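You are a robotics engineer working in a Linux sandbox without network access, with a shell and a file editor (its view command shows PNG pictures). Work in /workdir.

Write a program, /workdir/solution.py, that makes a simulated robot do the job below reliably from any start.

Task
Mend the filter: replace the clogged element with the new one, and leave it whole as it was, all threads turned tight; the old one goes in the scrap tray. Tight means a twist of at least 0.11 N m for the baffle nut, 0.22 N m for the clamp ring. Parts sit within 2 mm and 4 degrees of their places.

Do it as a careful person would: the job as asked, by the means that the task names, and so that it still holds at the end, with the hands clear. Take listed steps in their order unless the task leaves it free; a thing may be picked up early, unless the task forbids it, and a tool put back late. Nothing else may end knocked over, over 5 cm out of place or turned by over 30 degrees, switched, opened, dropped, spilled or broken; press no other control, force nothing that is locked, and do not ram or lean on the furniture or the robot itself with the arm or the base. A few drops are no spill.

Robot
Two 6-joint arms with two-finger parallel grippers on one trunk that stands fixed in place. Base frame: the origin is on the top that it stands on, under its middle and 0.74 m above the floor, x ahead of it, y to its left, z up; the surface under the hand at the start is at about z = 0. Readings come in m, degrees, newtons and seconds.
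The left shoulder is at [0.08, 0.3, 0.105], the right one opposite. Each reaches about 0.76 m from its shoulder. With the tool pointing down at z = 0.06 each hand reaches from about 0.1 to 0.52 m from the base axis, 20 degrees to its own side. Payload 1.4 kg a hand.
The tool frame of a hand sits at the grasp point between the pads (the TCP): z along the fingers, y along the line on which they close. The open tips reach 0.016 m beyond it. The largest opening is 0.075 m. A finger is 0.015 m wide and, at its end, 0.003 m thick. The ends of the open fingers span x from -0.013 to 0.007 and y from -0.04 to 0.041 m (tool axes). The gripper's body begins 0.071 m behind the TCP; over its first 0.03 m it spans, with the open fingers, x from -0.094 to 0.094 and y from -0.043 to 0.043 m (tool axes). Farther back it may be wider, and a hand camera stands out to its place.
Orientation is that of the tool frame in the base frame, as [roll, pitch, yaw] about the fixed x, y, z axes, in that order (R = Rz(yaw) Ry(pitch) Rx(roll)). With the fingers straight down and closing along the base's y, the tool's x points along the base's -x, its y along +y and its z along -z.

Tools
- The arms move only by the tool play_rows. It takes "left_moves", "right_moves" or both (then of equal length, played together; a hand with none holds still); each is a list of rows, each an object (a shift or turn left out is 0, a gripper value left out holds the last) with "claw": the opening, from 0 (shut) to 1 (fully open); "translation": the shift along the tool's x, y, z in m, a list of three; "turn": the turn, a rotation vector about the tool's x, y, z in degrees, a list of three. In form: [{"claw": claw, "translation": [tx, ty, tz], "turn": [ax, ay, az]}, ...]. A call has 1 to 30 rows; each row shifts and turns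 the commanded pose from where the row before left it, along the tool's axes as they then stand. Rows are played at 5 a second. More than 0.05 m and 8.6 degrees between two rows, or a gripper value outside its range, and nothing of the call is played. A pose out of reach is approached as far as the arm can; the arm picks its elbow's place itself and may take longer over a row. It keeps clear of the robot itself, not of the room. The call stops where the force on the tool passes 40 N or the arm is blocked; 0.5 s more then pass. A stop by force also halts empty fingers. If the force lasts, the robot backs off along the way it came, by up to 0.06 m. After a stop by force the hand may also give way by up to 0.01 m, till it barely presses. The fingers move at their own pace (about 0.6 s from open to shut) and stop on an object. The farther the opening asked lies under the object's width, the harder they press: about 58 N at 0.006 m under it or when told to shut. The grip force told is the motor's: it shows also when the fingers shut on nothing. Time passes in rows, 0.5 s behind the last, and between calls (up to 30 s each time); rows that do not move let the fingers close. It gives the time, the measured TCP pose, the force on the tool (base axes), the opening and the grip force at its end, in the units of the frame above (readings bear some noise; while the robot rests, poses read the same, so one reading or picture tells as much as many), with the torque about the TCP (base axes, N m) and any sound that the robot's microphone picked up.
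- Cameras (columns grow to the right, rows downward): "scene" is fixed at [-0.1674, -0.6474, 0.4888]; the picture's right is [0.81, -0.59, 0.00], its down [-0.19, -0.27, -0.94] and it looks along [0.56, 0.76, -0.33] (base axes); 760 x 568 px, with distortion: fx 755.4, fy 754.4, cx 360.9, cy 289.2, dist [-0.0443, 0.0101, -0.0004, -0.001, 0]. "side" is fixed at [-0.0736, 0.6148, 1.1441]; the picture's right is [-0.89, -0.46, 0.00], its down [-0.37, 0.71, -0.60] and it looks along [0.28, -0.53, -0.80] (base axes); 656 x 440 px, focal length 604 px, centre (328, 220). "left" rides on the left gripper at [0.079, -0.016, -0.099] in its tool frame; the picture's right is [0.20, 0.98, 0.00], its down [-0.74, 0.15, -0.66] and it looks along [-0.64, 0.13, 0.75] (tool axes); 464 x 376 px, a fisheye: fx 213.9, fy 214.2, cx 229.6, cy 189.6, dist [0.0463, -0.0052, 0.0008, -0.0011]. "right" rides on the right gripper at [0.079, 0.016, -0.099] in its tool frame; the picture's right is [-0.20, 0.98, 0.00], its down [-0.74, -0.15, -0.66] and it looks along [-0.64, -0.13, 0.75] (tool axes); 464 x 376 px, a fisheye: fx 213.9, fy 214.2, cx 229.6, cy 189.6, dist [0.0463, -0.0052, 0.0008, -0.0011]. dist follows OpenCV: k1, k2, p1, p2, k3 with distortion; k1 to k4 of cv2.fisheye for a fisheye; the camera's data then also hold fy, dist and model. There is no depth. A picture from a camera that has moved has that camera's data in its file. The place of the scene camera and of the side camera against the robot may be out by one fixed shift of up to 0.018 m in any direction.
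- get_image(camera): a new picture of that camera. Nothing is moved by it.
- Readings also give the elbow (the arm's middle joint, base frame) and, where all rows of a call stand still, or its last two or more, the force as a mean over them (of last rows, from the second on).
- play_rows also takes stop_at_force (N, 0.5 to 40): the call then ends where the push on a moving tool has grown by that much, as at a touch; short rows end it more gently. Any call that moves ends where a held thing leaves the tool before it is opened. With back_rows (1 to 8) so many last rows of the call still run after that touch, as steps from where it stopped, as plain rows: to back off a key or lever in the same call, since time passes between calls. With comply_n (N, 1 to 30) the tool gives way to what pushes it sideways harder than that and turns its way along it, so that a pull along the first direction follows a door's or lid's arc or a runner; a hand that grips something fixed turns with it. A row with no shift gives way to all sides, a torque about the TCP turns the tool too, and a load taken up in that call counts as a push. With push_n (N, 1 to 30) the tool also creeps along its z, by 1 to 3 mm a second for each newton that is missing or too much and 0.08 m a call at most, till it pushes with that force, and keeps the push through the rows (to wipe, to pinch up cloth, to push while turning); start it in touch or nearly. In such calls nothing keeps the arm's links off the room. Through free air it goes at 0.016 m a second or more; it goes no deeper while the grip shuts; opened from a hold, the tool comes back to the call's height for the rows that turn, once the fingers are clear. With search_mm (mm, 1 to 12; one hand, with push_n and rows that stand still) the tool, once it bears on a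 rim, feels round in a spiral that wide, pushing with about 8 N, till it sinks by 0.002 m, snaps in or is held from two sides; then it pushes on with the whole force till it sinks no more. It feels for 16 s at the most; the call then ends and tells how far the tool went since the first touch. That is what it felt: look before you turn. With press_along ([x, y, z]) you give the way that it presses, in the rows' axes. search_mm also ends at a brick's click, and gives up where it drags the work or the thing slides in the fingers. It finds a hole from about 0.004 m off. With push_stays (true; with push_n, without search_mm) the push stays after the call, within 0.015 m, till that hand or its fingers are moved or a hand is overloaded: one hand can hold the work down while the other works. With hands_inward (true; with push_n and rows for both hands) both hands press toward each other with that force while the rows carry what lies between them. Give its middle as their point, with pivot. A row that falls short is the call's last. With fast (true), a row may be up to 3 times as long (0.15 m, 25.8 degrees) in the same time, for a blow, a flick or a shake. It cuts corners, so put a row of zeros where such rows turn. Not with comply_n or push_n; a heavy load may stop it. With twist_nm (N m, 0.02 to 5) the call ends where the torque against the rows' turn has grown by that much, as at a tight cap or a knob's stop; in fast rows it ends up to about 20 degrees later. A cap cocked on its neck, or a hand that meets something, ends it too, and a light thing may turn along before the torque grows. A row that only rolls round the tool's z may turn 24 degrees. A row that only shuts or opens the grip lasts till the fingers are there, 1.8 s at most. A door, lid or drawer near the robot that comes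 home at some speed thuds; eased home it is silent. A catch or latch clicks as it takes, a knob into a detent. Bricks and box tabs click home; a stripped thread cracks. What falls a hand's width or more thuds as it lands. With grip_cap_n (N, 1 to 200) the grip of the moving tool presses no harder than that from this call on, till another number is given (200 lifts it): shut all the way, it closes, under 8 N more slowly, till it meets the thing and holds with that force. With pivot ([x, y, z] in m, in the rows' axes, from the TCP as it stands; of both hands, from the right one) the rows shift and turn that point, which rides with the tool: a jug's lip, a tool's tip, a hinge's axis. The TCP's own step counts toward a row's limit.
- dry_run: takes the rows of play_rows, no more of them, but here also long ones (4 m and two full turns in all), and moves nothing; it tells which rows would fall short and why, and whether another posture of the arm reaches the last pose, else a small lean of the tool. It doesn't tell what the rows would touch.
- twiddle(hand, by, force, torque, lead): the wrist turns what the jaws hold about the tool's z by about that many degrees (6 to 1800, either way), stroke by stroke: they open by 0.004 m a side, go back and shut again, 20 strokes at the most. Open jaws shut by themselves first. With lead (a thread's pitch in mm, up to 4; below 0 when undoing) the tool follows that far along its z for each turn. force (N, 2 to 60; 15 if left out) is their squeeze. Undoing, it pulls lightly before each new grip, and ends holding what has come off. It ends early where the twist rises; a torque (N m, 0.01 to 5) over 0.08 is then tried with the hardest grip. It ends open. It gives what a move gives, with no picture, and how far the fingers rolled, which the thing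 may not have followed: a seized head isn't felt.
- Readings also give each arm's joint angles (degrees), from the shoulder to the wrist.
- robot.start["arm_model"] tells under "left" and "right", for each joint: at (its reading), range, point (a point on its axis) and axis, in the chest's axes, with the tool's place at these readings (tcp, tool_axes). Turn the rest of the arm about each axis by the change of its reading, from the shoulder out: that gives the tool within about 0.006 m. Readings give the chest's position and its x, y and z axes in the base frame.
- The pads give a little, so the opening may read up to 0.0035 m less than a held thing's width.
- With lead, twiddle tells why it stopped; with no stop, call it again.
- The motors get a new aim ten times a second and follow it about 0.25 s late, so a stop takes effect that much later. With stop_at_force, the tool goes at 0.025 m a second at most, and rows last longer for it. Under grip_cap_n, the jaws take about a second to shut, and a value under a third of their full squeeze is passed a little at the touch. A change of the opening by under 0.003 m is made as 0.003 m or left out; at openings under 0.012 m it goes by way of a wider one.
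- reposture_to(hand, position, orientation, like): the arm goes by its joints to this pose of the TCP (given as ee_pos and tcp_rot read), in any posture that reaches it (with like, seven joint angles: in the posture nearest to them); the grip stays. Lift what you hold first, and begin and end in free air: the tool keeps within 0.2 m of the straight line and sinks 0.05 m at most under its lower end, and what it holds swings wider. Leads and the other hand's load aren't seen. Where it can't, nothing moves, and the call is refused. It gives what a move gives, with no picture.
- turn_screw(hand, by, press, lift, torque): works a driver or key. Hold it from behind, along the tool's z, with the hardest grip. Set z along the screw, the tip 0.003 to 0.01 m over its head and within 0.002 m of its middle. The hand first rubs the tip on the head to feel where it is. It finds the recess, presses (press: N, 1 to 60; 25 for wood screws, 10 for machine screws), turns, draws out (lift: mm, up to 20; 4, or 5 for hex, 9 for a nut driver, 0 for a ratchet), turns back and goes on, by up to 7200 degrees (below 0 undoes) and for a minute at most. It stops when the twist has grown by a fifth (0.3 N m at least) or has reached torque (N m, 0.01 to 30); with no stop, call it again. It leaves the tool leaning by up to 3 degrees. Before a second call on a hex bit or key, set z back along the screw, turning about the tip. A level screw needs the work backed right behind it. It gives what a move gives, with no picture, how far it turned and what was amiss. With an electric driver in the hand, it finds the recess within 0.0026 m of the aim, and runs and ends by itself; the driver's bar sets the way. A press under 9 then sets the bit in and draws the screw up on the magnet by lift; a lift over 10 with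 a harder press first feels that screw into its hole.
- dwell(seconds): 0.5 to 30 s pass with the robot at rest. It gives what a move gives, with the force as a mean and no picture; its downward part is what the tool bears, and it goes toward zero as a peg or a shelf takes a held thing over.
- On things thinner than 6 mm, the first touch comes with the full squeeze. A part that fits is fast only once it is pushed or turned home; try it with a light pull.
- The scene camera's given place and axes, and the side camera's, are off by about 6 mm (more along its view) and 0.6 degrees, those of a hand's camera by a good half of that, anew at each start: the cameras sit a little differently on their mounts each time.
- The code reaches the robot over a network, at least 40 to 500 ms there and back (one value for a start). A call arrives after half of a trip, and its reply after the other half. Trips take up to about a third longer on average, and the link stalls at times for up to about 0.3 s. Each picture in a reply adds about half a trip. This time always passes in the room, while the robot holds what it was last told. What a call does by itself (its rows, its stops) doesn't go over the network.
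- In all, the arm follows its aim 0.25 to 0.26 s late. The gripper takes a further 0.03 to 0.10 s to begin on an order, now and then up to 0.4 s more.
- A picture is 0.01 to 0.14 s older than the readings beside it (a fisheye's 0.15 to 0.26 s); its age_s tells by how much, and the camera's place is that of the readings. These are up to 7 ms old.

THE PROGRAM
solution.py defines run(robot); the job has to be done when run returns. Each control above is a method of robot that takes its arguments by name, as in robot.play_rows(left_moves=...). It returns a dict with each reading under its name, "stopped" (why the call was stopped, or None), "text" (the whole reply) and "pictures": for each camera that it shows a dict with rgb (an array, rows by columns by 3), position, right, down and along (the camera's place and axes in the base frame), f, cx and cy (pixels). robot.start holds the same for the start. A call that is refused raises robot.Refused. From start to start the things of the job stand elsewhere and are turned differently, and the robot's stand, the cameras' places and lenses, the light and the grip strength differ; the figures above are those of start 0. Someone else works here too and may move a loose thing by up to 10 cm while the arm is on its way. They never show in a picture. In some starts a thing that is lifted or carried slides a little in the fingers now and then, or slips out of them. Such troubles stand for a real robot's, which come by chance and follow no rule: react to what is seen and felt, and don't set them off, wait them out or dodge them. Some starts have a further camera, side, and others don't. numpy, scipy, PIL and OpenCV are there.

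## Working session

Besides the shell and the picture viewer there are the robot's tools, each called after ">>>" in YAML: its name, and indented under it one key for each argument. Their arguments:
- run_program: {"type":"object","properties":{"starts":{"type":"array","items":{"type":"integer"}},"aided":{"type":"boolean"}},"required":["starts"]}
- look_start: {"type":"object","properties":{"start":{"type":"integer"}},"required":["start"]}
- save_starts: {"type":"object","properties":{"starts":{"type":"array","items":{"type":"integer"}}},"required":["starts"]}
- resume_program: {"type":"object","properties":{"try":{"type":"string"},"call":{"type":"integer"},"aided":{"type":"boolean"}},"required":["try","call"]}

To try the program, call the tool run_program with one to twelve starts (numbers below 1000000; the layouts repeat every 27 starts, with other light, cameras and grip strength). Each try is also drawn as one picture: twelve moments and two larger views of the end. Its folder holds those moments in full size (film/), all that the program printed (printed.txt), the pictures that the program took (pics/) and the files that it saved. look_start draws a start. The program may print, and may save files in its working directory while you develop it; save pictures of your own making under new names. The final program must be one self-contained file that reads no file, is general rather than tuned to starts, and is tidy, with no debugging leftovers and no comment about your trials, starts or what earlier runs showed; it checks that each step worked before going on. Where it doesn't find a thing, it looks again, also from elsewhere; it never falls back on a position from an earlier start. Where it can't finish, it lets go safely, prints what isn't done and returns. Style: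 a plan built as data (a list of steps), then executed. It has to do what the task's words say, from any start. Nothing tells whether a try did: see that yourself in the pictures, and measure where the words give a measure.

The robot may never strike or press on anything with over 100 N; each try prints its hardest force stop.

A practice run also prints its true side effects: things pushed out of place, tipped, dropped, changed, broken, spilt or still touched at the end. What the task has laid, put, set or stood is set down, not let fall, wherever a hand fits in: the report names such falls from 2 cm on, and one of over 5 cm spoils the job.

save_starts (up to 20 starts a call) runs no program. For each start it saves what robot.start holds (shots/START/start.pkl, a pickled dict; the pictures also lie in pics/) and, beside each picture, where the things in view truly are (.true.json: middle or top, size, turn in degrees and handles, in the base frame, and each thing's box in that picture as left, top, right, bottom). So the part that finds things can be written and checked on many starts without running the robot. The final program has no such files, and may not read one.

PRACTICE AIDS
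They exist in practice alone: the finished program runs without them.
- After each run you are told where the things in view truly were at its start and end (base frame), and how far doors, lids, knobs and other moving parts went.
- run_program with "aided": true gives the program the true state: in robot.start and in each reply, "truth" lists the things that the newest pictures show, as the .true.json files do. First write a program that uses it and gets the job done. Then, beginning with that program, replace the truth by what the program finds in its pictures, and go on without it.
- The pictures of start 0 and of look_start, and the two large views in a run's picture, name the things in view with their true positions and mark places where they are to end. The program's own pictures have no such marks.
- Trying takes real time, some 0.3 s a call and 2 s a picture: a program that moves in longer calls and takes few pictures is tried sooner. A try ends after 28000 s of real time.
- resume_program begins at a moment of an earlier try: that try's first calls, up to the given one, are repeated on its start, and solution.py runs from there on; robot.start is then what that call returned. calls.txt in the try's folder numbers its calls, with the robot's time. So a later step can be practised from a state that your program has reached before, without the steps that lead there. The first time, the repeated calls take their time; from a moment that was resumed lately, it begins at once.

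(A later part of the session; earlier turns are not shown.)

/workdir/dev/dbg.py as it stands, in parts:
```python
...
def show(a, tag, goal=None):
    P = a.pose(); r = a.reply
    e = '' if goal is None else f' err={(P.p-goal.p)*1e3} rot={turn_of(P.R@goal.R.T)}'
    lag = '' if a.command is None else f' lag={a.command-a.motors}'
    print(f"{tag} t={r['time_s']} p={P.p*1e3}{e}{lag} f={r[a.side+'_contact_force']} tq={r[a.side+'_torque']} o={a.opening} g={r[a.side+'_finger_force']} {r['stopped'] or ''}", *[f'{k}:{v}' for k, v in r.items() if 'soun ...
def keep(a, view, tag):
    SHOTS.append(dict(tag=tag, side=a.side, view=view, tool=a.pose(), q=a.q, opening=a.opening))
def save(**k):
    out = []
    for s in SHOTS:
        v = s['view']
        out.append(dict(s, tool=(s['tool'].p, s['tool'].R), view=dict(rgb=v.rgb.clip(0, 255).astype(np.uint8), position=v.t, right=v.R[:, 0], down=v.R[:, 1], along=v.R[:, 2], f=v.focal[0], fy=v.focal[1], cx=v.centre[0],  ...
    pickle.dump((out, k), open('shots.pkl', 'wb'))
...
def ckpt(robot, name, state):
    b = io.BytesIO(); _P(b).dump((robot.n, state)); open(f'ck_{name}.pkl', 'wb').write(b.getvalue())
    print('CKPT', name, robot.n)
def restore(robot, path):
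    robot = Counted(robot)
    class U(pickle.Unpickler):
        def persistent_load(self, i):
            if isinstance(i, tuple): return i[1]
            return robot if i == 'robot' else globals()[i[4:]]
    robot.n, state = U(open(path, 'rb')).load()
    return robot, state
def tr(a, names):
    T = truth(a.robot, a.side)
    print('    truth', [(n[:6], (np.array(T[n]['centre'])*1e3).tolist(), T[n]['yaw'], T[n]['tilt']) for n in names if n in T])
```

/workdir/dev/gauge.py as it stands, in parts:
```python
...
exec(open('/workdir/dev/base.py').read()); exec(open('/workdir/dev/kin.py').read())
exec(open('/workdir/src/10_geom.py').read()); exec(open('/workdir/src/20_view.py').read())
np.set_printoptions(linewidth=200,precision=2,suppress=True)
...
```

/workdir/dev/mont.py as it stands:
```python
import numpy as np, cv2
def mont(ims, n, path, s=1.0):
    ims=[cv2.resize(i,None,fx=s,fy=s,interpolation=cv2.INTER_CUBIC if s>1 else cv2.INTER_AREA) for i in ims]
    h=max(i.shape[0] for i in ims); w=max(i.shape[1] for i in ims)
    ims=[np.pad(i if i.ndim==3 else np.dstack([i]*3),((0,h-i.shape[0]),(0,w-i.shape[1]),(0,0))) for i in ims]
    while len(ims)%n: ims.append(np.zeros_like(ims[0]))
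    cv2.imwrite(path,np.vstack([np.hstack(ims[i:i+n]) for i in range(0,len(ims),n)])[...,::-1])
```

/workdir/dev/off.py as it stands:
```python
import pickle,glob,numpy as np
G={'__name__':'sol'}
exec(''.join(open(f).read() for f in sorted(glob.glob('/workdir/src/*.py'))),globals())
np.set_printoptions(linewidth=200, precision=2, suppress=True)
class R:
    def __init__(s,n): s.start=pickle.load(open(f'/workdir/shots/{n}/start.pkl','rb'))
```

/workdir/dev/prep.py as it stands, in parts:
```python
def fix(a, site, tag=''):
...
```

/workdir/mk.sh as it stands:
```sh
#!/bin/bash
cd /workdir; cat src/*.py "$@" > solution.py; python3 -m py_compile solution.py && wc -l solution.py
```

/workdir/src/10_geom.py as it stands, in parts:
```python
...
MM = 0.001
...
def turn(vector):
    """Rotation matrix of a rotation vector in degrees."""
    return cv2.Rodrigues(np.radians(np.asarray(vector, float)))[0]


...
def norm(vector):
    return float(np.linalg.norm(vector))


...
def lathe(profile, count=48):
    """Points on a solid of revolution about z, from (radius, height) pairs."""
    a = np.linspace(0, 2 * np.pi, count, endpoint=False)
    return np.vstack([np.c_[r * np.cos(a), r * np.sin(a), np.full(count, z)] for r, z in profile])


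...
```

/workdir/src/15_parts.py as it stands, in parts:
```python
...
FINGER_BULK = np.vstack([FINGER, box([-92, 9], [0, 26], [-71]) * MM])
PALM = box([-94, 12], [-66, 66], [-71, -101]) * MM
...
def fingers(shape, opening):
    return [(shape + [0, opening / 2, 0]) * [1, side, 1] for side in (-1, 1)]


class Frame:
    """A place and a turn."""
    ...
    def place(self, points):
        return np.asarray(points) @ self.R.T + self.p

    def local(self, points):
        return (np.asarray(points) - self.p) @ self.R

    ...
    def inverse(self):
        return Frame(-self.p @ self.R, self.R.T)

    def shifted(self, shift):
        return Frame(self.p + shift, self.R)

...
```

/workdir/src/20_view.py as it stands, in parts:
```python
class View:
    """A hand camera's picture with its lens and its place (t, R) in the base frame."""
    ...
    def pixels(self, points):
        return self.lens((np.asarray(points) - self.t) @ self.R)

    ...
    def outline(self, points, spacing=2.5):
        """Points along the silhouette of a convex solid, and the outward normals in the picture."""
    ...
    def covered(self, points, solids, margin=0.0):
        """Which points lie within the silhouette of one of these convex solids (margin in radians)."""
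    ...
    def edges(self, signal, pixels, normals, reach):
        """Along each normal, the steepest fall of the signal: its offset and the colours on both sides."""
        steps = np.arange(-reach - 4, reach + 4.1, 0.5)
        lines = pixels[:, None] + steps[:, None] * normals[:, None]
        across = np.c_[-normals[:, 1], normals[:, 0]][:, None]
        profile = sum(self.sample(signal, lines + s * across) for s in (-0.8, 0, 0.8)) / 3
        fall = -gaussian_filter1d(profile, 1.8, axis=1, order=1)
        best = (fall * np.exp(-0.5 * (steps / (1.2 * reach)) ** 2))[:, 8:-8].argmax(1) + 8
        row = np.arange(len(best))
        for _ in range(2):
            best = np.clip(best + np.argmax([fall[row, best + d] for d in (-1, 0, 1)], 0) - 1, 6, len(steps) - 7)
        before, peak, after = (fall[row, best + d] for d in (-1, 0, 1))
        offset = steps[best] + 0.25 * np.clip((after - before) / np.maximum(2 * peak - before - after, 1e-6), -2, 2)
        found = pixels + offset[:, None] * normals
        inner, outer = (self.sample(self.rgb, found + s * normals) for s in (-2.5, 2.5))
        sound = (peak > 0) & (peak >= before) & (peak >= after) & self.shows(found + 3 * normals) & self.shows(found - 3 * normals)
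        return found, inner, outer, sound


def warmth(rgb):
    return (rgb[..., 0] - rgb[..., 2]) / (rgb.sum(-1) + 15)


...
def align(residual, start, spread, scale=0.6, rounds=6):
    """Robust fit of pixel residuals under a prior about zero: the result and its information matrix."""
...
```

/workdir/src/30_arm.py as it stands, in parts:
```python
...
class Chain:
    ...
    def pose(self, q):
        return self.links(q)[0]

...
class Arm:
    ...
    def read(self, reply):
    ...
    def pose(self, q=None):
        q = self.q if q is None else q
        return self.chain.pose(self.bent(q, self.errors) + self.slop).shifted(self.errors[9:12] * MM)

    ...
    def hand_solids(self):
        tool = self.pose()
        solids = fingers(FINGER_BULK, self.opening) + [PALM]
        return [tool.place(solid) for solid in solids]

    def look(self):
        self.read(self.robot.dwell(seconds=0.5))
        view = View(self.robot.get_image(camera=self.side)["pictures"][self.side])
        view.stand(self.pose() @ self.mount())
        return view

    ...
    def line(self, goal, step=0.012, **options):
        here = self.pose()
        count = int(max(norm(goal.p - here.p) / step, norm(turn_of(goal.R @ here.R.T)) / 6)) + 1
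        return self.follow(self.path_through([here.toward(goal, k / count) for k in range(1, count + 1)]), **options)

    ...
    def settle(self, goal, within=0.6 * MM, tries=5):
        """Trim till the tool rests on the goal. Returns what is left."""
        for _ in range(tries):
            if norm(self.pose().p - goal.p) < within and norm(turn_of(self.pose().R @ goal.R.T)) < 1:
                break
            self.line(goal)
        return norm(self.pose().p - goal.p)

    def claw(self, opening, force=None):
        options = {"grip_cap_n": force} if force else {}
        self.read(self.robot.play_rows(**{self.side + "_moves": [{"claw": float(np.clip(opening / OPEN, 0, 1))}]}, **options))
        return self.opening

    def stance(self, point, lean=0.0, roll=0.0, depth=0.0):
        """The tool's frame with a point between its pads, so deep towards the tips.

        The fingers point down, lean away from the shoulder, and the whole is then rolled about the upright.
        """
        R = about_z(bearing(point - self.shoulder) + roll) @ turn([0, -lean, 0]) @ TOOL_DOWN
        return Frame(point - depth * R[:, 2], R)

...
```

View /workdir/v/m.png

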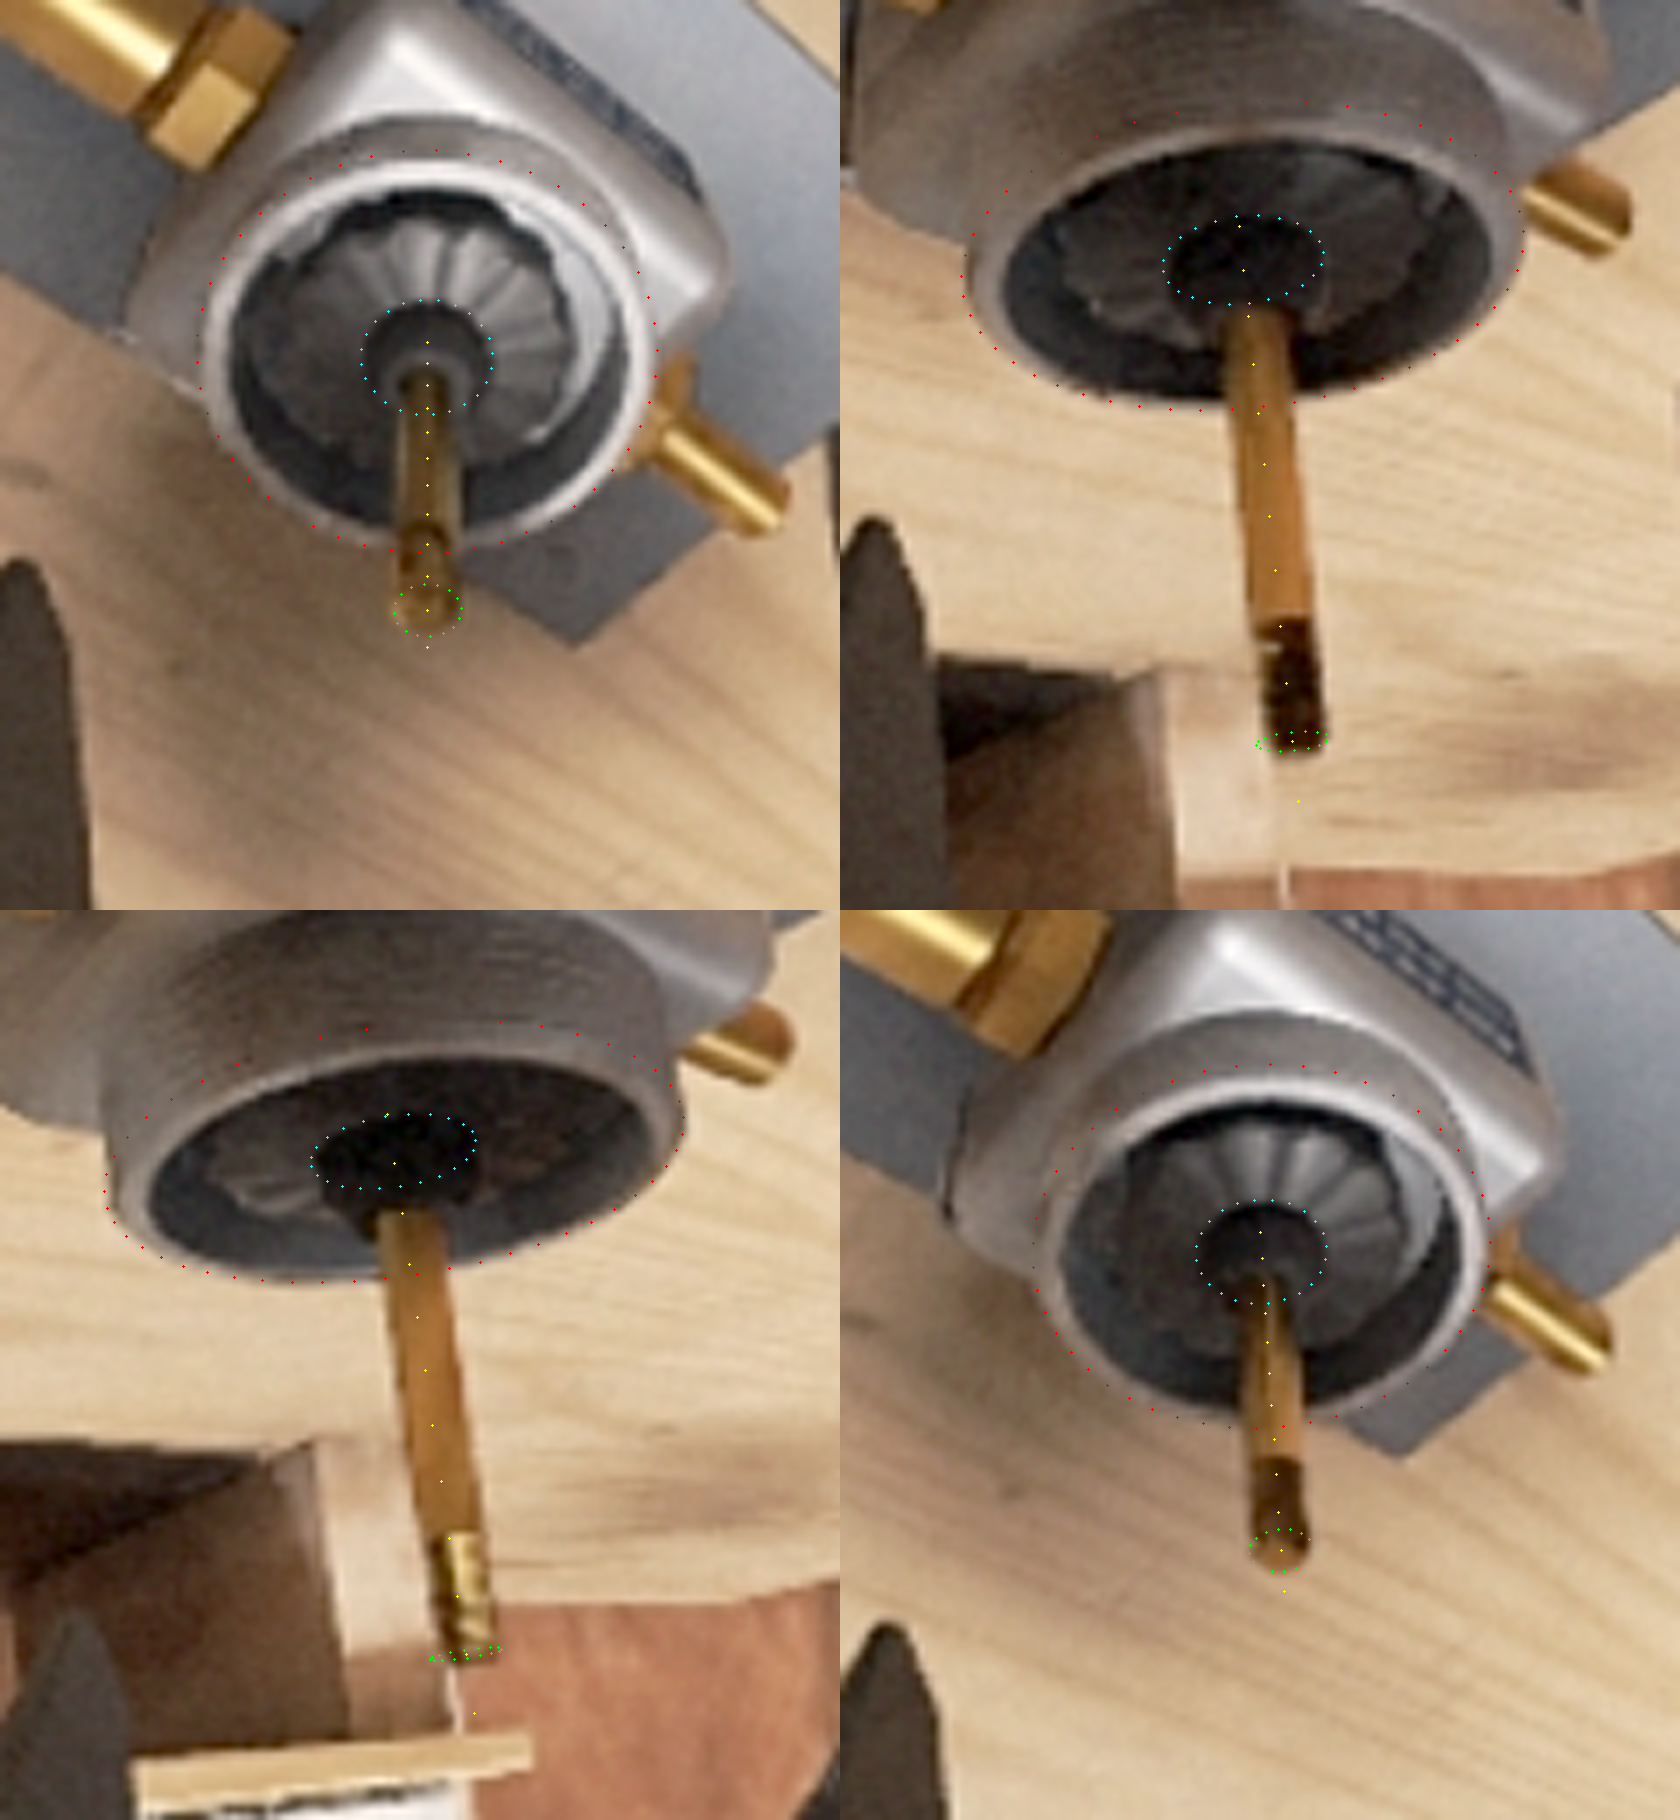

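```bash
cd /workdir
cat > dev/ld.py <<'E'
exec(open('/workdir/dev/off.py').read())
import sys; sys.path.insert(0,'/workdir/dev')
from mont import mont
def load(r):
    S,k=pickle.load(open(f'/workdir/runs/{r}/shots.pkl','rb'))
    out=[]
    for s in S:
        v=View(s['view']); v.rgb=s['view']['rgb'].astype(np.float32); out.append((s['tag'],v,Frame(*s['tool']),s['opening']))
    return out
def zoom(v,c,half=50,s=6,dots=()):
    c=v.pixels(c); x0,y0=int(np.clip(c[0]-half,0,464-2*half)),int(np.clip(c[1]-half,0,376-2*half))
    im=cv2.resize(np.clip(255*(v.rgb/255)**.8,0,255).astype(np.uint8)[y0:y0+2*half,x0:x0+2*half],None,fx=s,fy=s,interpolation=cv2.INTER_CUBIC)
    for px,col in dots:
        for p in (np.asarray(px).reshape(-1,2)-[x0,y0]+.5)*s-.5: cv2.circle(im,(int(round(p[0])),int(round(p[1]))),1,col,-1)
    return im
E
cat > /tmp/t.py <<'E'
exec(open('/workdir/dev/ld.py').read())
A=load('012_start0'); B=load('011_start0'); C=load('010_start0')
F=np.array([.26,-.05,0])
ring=lathe([(29.5,-10),(29.5,10)])*MM; nut=lathe([(16,-7.5),(16,7.5)])*MM; el=lathe([(14,-18),(14,18)])*MM
ims=[]
def o(v,pts,c,half=50): ims.append(zoom(v,np.array(c),half,int(560/2/half),[(v.pixels(v.outline(pts+c)[0]),(0,255,0))]))
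o(C[2][1],ring,F+[0,0,.057],56); o(B[1][1],ring,F+[0,0,.063],56); o(B[4][1],ring,[.2555,-.2465,.01],56)
o(B[6][1],nut,F+[0,0,.0975],35); o(B[7][1],nut,F+[0,0,.0975],35); o(B[8][1],nut,F+[0,0,.0975],35)
o(A[3][1],el,F+[0,0,.072],56); o(A[5][1],el,[.361,-.279,.018],40); o(A[1][1],nut,[.301,-.359,.0075],35)
mont(ims,3,'/workdir/v/m.png',1)
E
python3 /tmp/t.py
```

```text
(no output)
```

View /workdir/v/m.png

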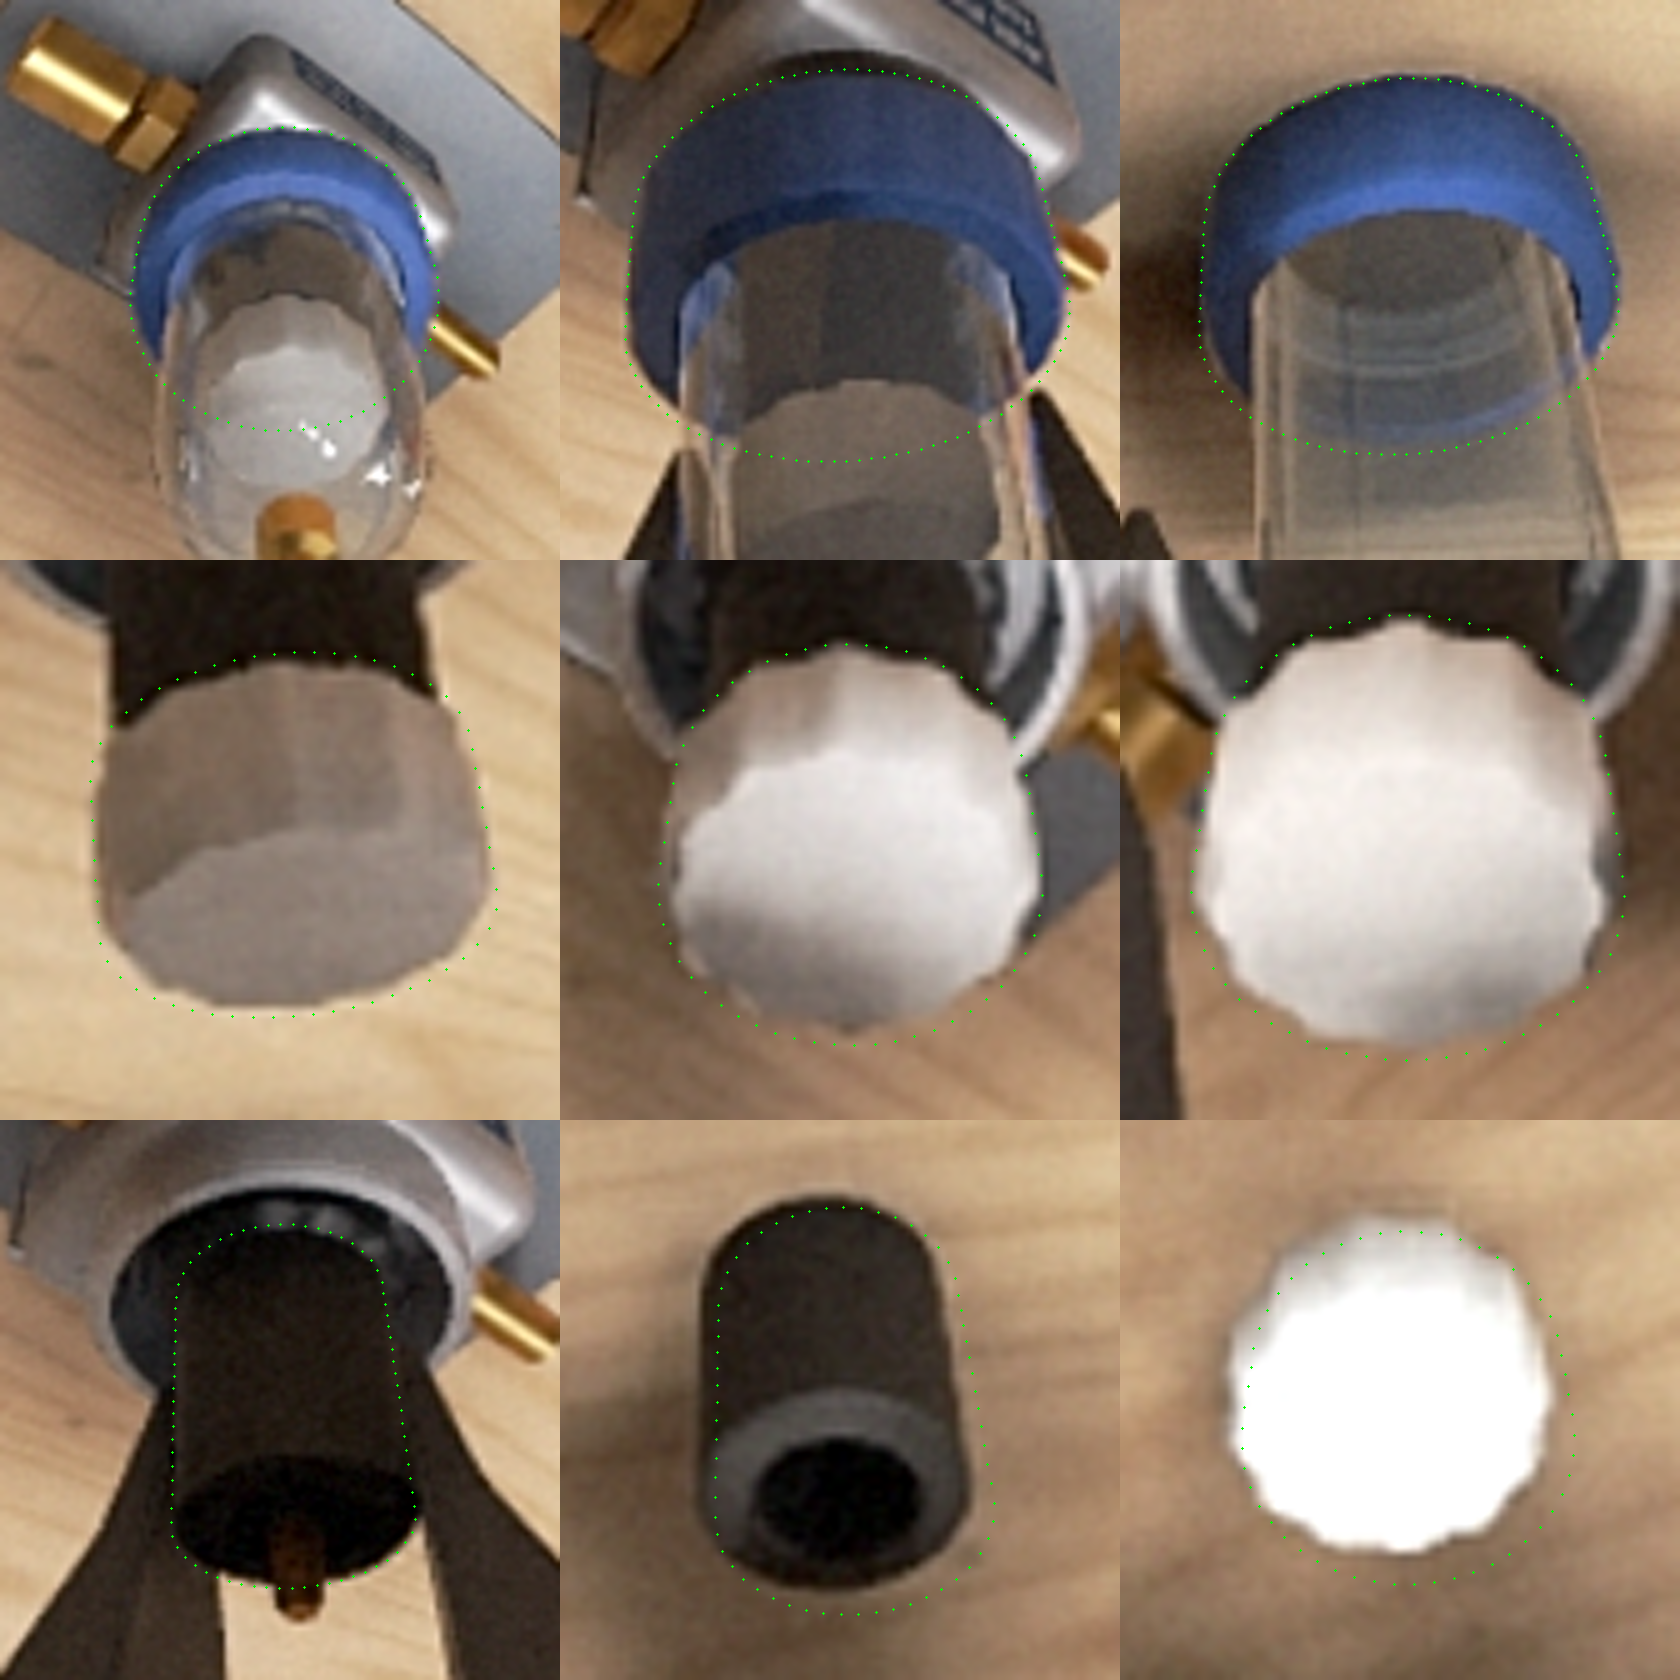

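```bash
cd /workdir; python3 - <<'E'
s=open('src/20_view.py').read()
s=s.replace('''        """Along each normal, the steepest fall of the signal: its offset and the colours on both sides."""''','''        """Along each normal, the steepest fall of a signal or change of colour, and the colours on both sides."""''')
s=s.replace('''        fall = -gaussian_filter1d(profile, 1.8, axis=1, order=1)
''','''        slope = gaussian_filter1d(profile, 1.8, axis=1, order=1)
        fall = -slope if signal.ndim == 2 else np.linalg.norm(slope, axis=-1)
''')
open('src/20_view.py','w').write(s)
E
cat > src/25_things.py <<'E'
def is_brass(rgb):
    return (warmth(rgb) > 0.31) & (rgb[..., 1] > 0.5 * rgb[..., 0]) & (rgb[..., 0] > 55)


def is_white(rgb):
    return (np.abs(warmth(rgb) - 0.04) < 0.08) & (rgb[..., 2] > 60)


def is_black(rgb):
    return (rgb.max(-1) < 75) & (np.abs(rgb[..., 0] - rgb[..., 2]) < 25)


class Part:
    """A round part: its shape about its middle, its colour, and the mix of colours that falls at its edge."""

    def __init__(self, name, profile, coloured, tint):
        self.name, self.coloured, self.tint = name, coloured, tint
        self.points = lathe(profile) * MM
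        self.radius, self.half = max(r for r, _ in profile) * MM, -profile[0][1] * MM

    def fit(self, view, guess, spread, blockers=(), reaches=(6, 3, 2)):
        """Nudge the part in its own axes (mm, degrees) till its outline fits: its frame and the share that fits."""
        signal = view.rgb if self.tint is None else view.rgb @ np.float32(self.tint)
        x, spread = np.zeros(6), np.maximum(spread, 1e-3)

        def placed(x):
            return guess @ Frame(x[:3] * MM, turn(x[3:]))

        for reach in reaches:
            points, normals = view.outline(placed(x).place(self.points), 1.5)
            found, inner, outer, good = view.edges(signal, view.pixels(points), normals, reach)
            bare = ~view.covered(points, blockers, 0.01)
            good &= bare & self.coloured(inner) & (np.linalg.norm(inner - outer, axis=1) > 18)
            if good.sum() < 12:
                return guess, 0.0
            own = placed(x).local(points[good])
            x, _, error = align(lambda x: ((view.pixels(placed(x).place(own)) - found[good]) * normals[good]).sum(1),
                                x, spread, max(0.5, reach / 4))
        return placed(x), (np.abs(error) < 1).sum() / max(bare.sum(), 0.4 * len(bare))


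RING = Part("clamp ring", [(29.3, -10), (29.3, 8.5), (28, 10)], is_blue, [-1, 0, 1])
NUT = Part("baffle nut", [(15.5, -7.5), (15.2, 7.5)], is_white, None)
OLD = Part("clogged element", [(14, -18), (14, 18)], is_black, [-1, 0, 0])
NEW = Part("new element", [(14, -18), (14, 18)], is_brass, [1, 0, -1.64])


E
cat > /tmp/t.py <<'E'
exec(open('/workdir/dev/ld.py').read())
A=load('012_start0'); B=load('011_start0'); C=load('010_start0')
F=np.array([.26,-.05,0])
ims=[]
def o(S,part,c,half=50,spread=(8,8,8,0,0,0)):
    v=S[1]; bl=[S[2].place(s) for s in fingers(FINGER_BULK,S[3])+[PALM]]
    if part is RING: bl.append(np.array(c)+lathe([(22.5,10),(22.5,70)],16)*MM)
    f,q=part.fit(v,Frame(c),spread,bl); f2,q2=part.fit(v,Frame(c),(8,8,0,0,0,0),bl)
    print(part.name,S[0],(f.p-c)*1e3,round(q,2),'| z fixed',(f2.p-c)*1e3,round(q2,2),'| tool',S[2].local(f.p)*1e3)
    ims.append(zoom(v,np.array(c),half,int(420/2/half),[(v.pixels(v.outline(f.place(part.points))[0]),(0,255,0))]))
o(C[2],RING,F+[0,0,.057],52); o(B[1],RING,F+[0,0,.063],52); o(B[4],RING,[.2555,-.2465,.01],52);o(B[2],RING,F+[0,0,.128],52);o(B[3],RING,[.252,-.248,.024],52)
o(B[6],NUT,F+[0,0,.0975],35); o(B[7],NUT,F+[0,0,.0975],35); o(B[8],NUT,F+[0,0,.0975],35); o(B[9],NUT,[.258,-.053,.127],35); o(A[0],NUT,[.301,-.358,.032],35)
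o(A[3],OLD,F+[0,0,.072],52);o(A[4],OLD,[.257,-.052,.148],52); o(A[5],OLD,[.361,-.279,.018],42); o(A[1],NUT,[.301,-.359,.0075],35); o(A[5],NEW,[.388,-.193,.018],35); o(A[2],NEW,[.388,-.193,.018],35)
mont(ims,4,'/workdir/v/m.png',1)
E
python3 /tmp/t.py
```

```text
clamp ring  [ 1.21  1.03 -3.01] 0.95 | z fixed [ 0.45  0.3  -0.  ] 0.91 | tool [ 32.06  -1.85 122.13]
clamp ring held [-0.57 -0.84  0.23] 0.18 | z fixed [-0.42 -0.59  0.  ] 0.18 | tool [15.74  0.02 34.97]
clamp ring parked [ 0.78  1.1  -2.09] 0.54 | z fixed [-0.76  0.53 -0.  ] 0.52 | tool [16.16  0.54 48.9 ]
clamp ring lifted [ 2.02  2.05 -4.96] 0.29 | z fixed [-0.29 -1.9  -0.  ] 0.29 | tool [12.84  0.76 48.21]
clamp ring over [ 0.46 -1.11 -2.87] 0.46 | z fixed [-1.7  -2.02 -0.  ] 0.45 | tool [14.6   0.39 44.38]
baffle nut inside [-1.01 -0.52 -0.07] 0.46 | z fixed [-1.11 -0.62 -0.  ] 0.46 | tool [27.49 -1.94 32.92]
baffle nut inside [ 1.23  1.   -2.96] 0.68 | z fixed [-0.19 -0.51 -0.  ] 0.58 | tool [-3.33 -2.69 27.77]
baffle nut nut [ 1.08 -1.83 -3.  ] 0.84 | z fixed [-0.42  0.31 -0.  ] 0.67 | tool [-2.19 -1.52  8.38]
baffle nut nutoff [0. 0. 0.] 0.0 | z fixed [0. 0. 0.] 0.0 | tool [1.19 0.54 7.39]
baffle nut nut over [ 1.48 -2.83 -5.01] 0.94 | z fixed [-1.27 -1.42 -0.  ] 0.52 | tool [-1.11 -0.55 13.56]
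clogged element el held [ 1.27  1.68 -1.5 ] 0.52 | z fixed [ 0.34  0.01 -0.  ] 0.48 | tool [ 1.99 -0.39 11.94]
clogged element el up [ 2.1   0.98 -1.46] 1.0 | z fixed [ 1.15  0.12 -0.  ] 0.82 | tool [ 2.07 -0.26 11.82]
clogged element el parked [ 0.38 -2.02 -4.06] 1.0 | z fixed [-1.94 -1.83 -0.  ] 0.72 | tool [14.23 -0.9  56.21]
baffle nut nut parked [ 0.3  -2.27 -6.77] 0.85 | z fixed [-2.43 -0.8  -0.  ] 0.51 | tool [-0.84 -1.34 60.34]
new element el parked [-0.17 -1.54 -3.81] 0.64 | z fixed [-3.05 -3.22 -0.  ] 0.63 | tool [-16.83  83.64  64.41]
new element element [ 1.72 -0.67 -1.58] 0.66 | z fixed [ 0.2  -0.13 -0.  ] 0.65 | tool [  57.14 -191.41   91.75]
```

View /workdir/v/m.png

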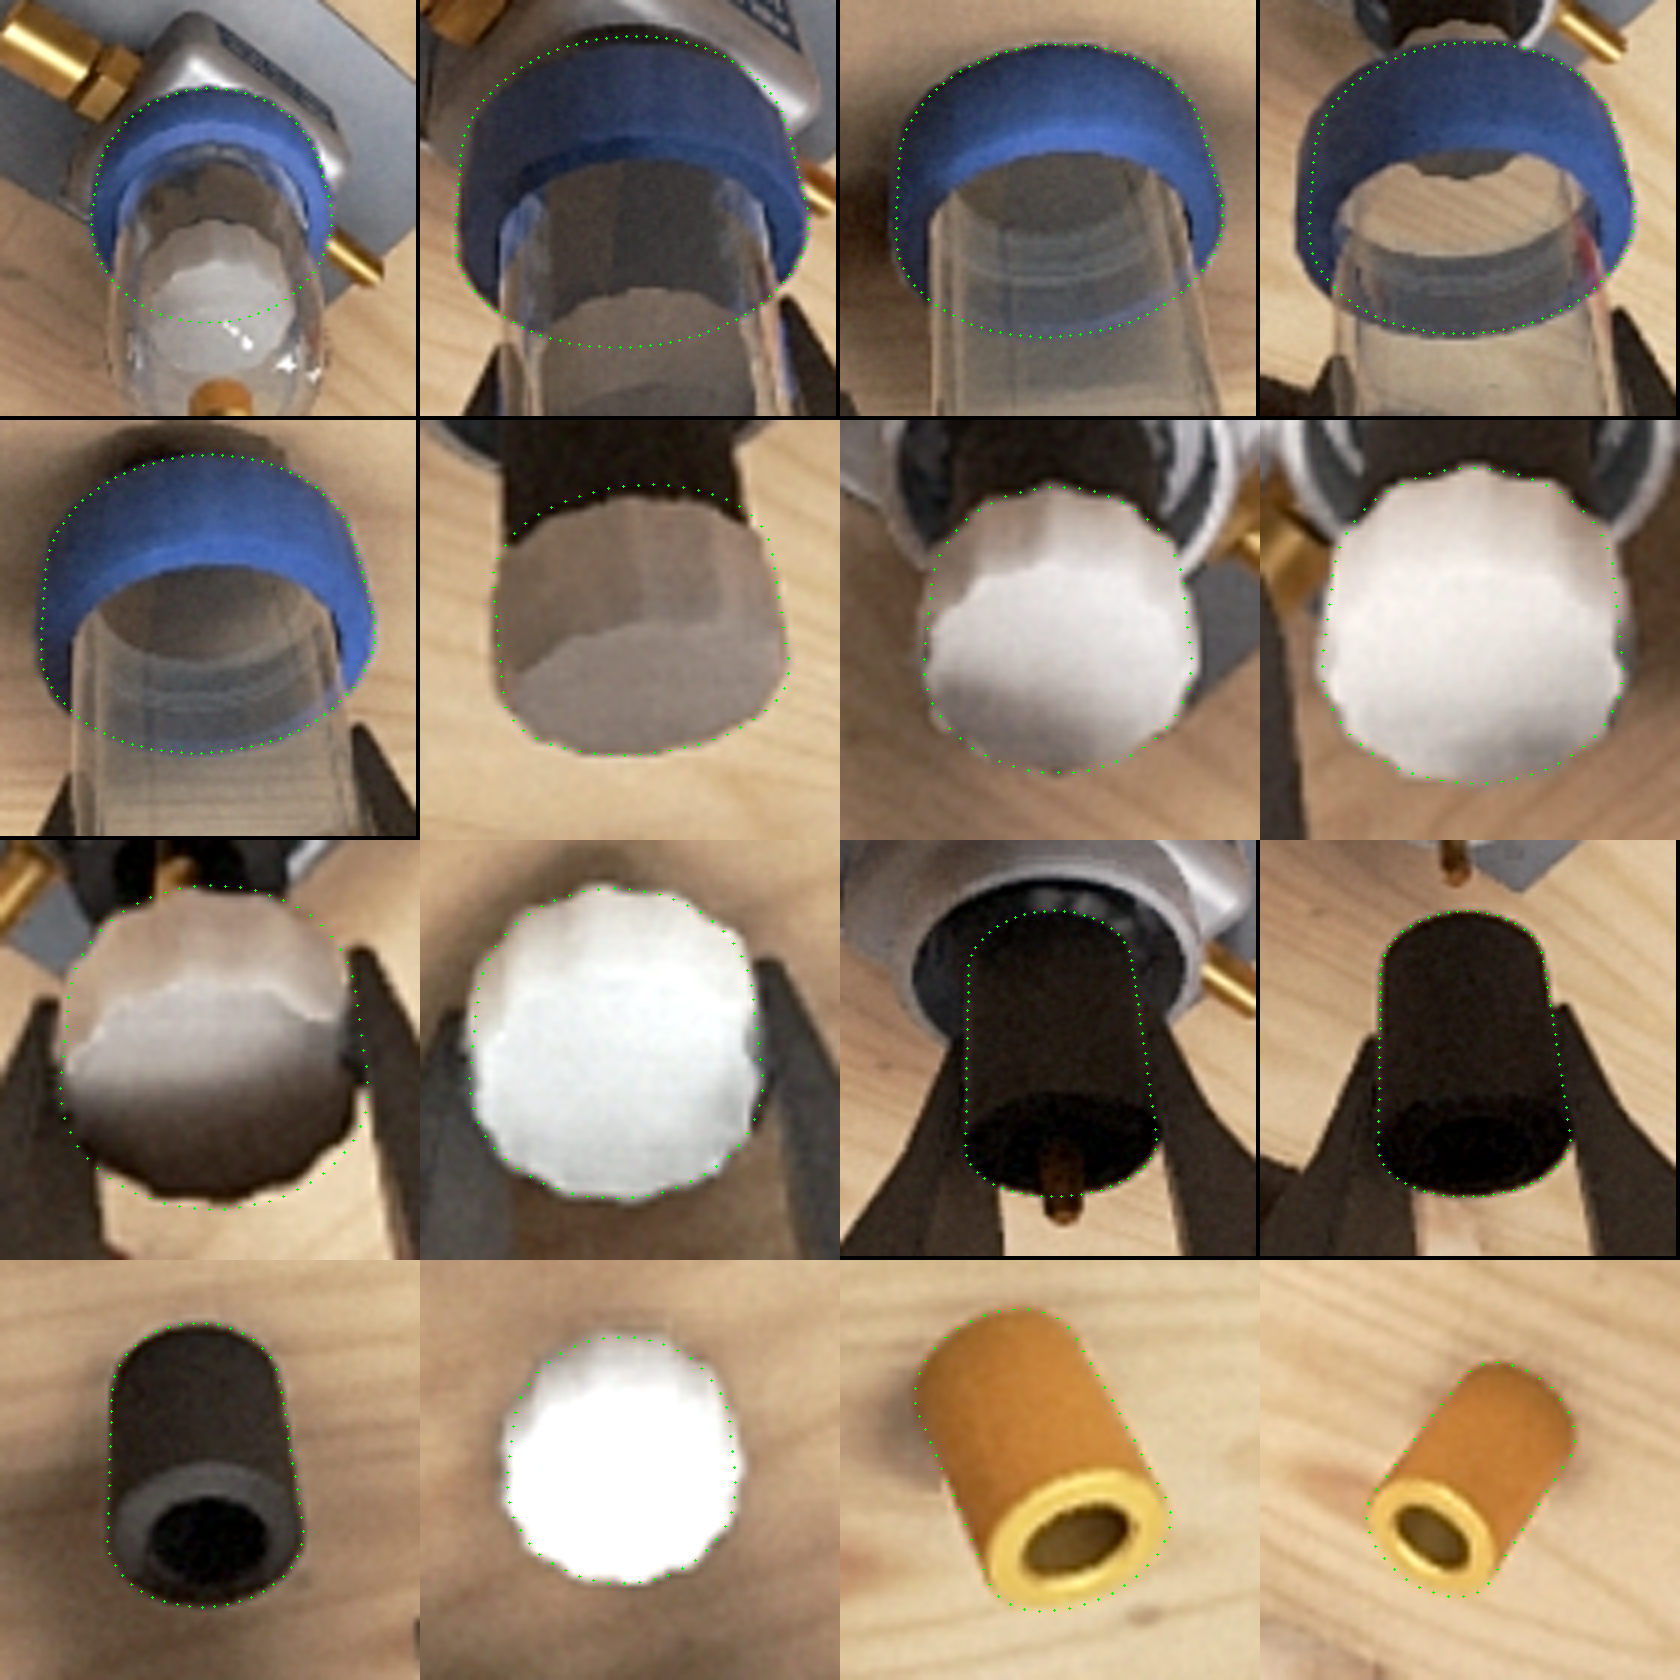

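```bash
cd /workdir; cat > dev/e9.py <<'E'
def run(robot):
    robot, (a, site) = restore(robot, '/workdir/runs/012_start0/ck_bare.pkl'); F = site.p
    def at(P, z, lean=15, roll=0, depth=0): return a.stance(P * [1, 1, 0] + [0, 0, z], lean, roll, depth)
    def pick(part, P, z, lean, force):
        P = np.array(P); a.line(at(P, .15, 15)); a.claw(.05); a.line(at(P, z + .035, lean))
        v = a.look(); keep(a, v, 'pick'); f, q = part.fit(v, Frame(P), (8, 8, 0, 0, 0, 0), a.hand_solids(), (10, 5, 3, 2)); print('seen', f.p * 1e3, q)
        a.line(at(f.p, z, lean), step=.005); a.settle(at(f.p, z, lean))
        v = a.look(); keep(a, v, 'pick2'); f, q = part.fit(v, f, (8, 8, 0, 0, 0, 0), a.hand_solids()); print('seen', f.p * 1e3, q)
        a.claw(0, force); show(a, 'grip', at(f.p, z, lean))
        v = a.look(); keep(a, v, 'pick3'); f, q = part.fit(v, f, (8, 8, 0, 0, 0, 0), a.hand_solids()); h = a.pose().inverse() @ f; print('held', h.p * 1e3, q)
        a.line(at(f.p, .15, lean) if lean else at(f.p, .135, lean)); return h
    h = pick(NEW, [.388, -.193, .018], .028, 15, 15)
    def carry(h, off, z, lean, roll=0):
        T = at(F, z, lean, roll); return T.shifted(F + off + [0, 0, z] - T.place(h.p))
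    a.line(carry(h, 0, .135, 15)); a.line(carry(h, 0, .124, 15)); fix(a, site, 'el over'); tr(a, ['new element']); print(a.pose().place(h.p) * 1e3)
    off = np.array([.003, 0, 0])
    for z in (.12, .10, .085, .078, .074, .071):
        a.line(carry(h, off, z, 15), step=.004); print('el', a.pose().place(h.p) * 1e3, a.reply['right_contact_force']); tr(a, ['new element'])
    a.claw(.05); tr(a, ['new element']); a.line(at(F, .15)); fix(a, site, 'el on')
    h = pick(NUT, [.300, -.357, .0075], .018, 0, 20)
    a.line(carry(h, 0, .125, 0)); a.line(carry(h, 0, .114, 0)); fix(a, site, 'nut over'); tr(a, ['baffle nut']); print(a.pose().place(h.p) * 1e3)
    ckpt(robot, 'nutover', (a, site, h))
    for d in (5, 4, 3, 2, 1):
        off = np.array([d * MM, 0, 0])
        a.line(carry(h, off, .112, 0), step=.004); a.settle(carry(h, off, .112, 0)); print('offset', d, a.pose().place(h.p) * 1e3); tr(a, ['baffle nut'])
        a.line(carry(h, off, .100, 0), step=.002, learn=False); print('   down', a.pose().place(h.p) * 1e3, a.reply['right_contact_force'], a.reply['stopped']); tr(a, ['baffle nut'])
        a.line(carry(h, off, .114, 0), step=.004, learn=False)
    save(F=F)
E
./mk.sh dev/dbg.py dev/prep.py dev/e9.py
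```

```text
754 solution.py
```

>>> resume_program:
  try: "012_start0"
  call: 324
  aided: true

```text
start 0: the program ran to its end; ended at 654 s after 107 calls; force stops 0; side effects: af baffle is still touched; picture: runs/013_start0/film.png
truly, at the start (base frame, m): new element middle [0.388, -0.193, 0.018], turned 177.0 degrees; filter bowl middle [0.26, -0.05, 0.098], turned -90.0 degrees; baffle nut middle [0.26, -0.05, 0.098], turned -90.0 degrees; clamp ring middle [0.26, -0.05, 0.057], turned -90.0 degrees; clogged element middle [0.26, -0.05, 0.072], turned -90.0 degrees; scrap top [0.177, 0.148, 0.004], turned -95.0 degrees; scrap tray middle [0.177, 0.148, 0.015], turned -95.0 degrees; filter leaflet middle [0.589, -0.05, 0.234], turned -90.0 degrees
truly, at the end (base frame, m): new element middle [0.261, -0.05, 0.072], turned -149.0 degrees; filter bowl middle [0.256, -0.245, 0.047], turned -156.0 degrees; baffle nut middle [0.261, -0.049, 0.11], turned -173.0 degrees; clamp ring middle [0.256, -0.245, 0.01], turned -95.0 degrees; clogged element middle [0.36, -0.278, 0.018], turned -138.0 degrees; scrap top [0.177, 0.148, 0.004], turned -95.0 degrees; scrap tray middle [0.177, 0.148, 0.015], turned -95.0 degrees; filter leaflet middle [0.589, -0.05, 0.234], turned -90.0 degrees
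seen [ 385.72 -194.65   18.  ] 0.6153846153846154
seen [ 385.79 -194.64   18.  ] 0.5109489051094891
grip t=556.5 p=[ 386.01 -194.47   28.7 ] err=[0.22 0.17 0.7 ] rot=[ 0.11  0.19 -0.24] lag=[-0.16  1.35 -1.62  0.89  0.52  0.82] f=[-1.5, 0.1, -0.5] tq=[-0.01, 0.03, 0.01] o=0.0273 g=15.1 
held [ 2.81  0.26 10.32] 0.5897435897435898
    truth [('new el', [259.0, -49.0, 118.0], -149.0, 1)]
[258.31 -49.19 120.08]
el [261.31 -48.7  118.75] [0.2, -0.7, -0.3]
    truth [('new el', [262.0, -47.0, 117.0], -149.0, 0)]
el [261.43 -48.92  99.63] [-0.8, 0.2, -0.3]
    truth [('new el', [263.0, -48.0, 97.0], -149.0, 0)]
el [261.15 -49.58  84.23] [0.4, 0.2, 0.1]
    truth [('new el', [263.0, -48.0, 82.0], -149.0, 0)]
el [260.49 -50.48  77.83] [-1.6, 1.1, 1.3]
    truth [('new el', [261.0, -50.0, 76.0], -149.0, 1)]
el [260.28 -50.66  74.49] [-2.0, -0.5, 4.2]
    truth [('new el', [261.0, -50.0, 72.0], -149.0, 1)]
el [260.29 -50.62  74.55] [-1.5, 0.7, 7.4]
    truth [('new el', [261.0, -50.0, 72.0], -149.0, 1)]
    truth [('new el', [261.0, -50.0, 72.0], -149.0, 0)]
seen [ 299.13 -359.8     7.5 ] 0.5108695652173914
seen [ 299.35 -359.43    7.5 ] 0.40540540540540543
grip t=600.2 p=[ 300.42 -360.63   17.22] err=[ 1.08 -1.2  -0.78] rot=[-0.02 -0.31 -0.22] lag=[ 0.59 -0.71  0.32 -0.51  0.51  0.88] f=[1.2, -0.8, -0.7] tq=[0.04, 0.0, 0.0] o=0.0309 g=15.5 
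held [1.33 1.03 9.72] 0.3380281690140845
    truth [('baffle', [259.0, -50.0, 110.0], -170.0, 1)]
[258.97 -49.62 111.59]
CKPT nutover 381
offset 5 [264.6  -48.33 110.3 ]
    truth [('baffle', [265.0, -49.0, 109.0], -170.0, 1)]
   down [264.68 -48.48 108.94] [0.3, 2.3, 5.6] None
    truth [('baffle', [265.0, -49.0, 109.0], -170.0, 0)]
offset 4 [262.98 -50.88 111.06]
    truth [('baffle', [264.0, -52.0, 109.0], -170.0, 1)]
   down [263.52 -50.14 108.73] [0.5, 2.3, 5.8] None
    truth [('baffle', [264.0, -51.0, 109.0], -170.0, 0)]
offset 3 [261.83 -50.64 110.45]
    truth [('baffle', [263.0, -51.0, 109.0], -170.0, 1)]
   down [261.8  -50.71 108.85] [0.7, 1.6, 6.4] None
    truth [('baffle', [263.0, -52.0, 109.0], -170.0, 0)]
offset 2 [260.97 -48.88 111.57]
    truth [('baffle', [262.0, -50.0, 110.0], -170.0, 1)]
   down [260.   -48.94 104.3 ] [0.2, 2.9, 9.9] None
    truth [('baffle', [260.0, -50.0, 103.0], -172.0, 0)]
offset 1 [260.96 -48.8  109.19]
    truth [('baffle', [261.0, -50.0, 108.0], -172.0, 1)]
   down [260.24 -49.07 104.1 ] [0.4, 2.8, 3.8] None
    truth [('baffle', [260.0, -50.0, 104.0], -172.0, 0)]
```

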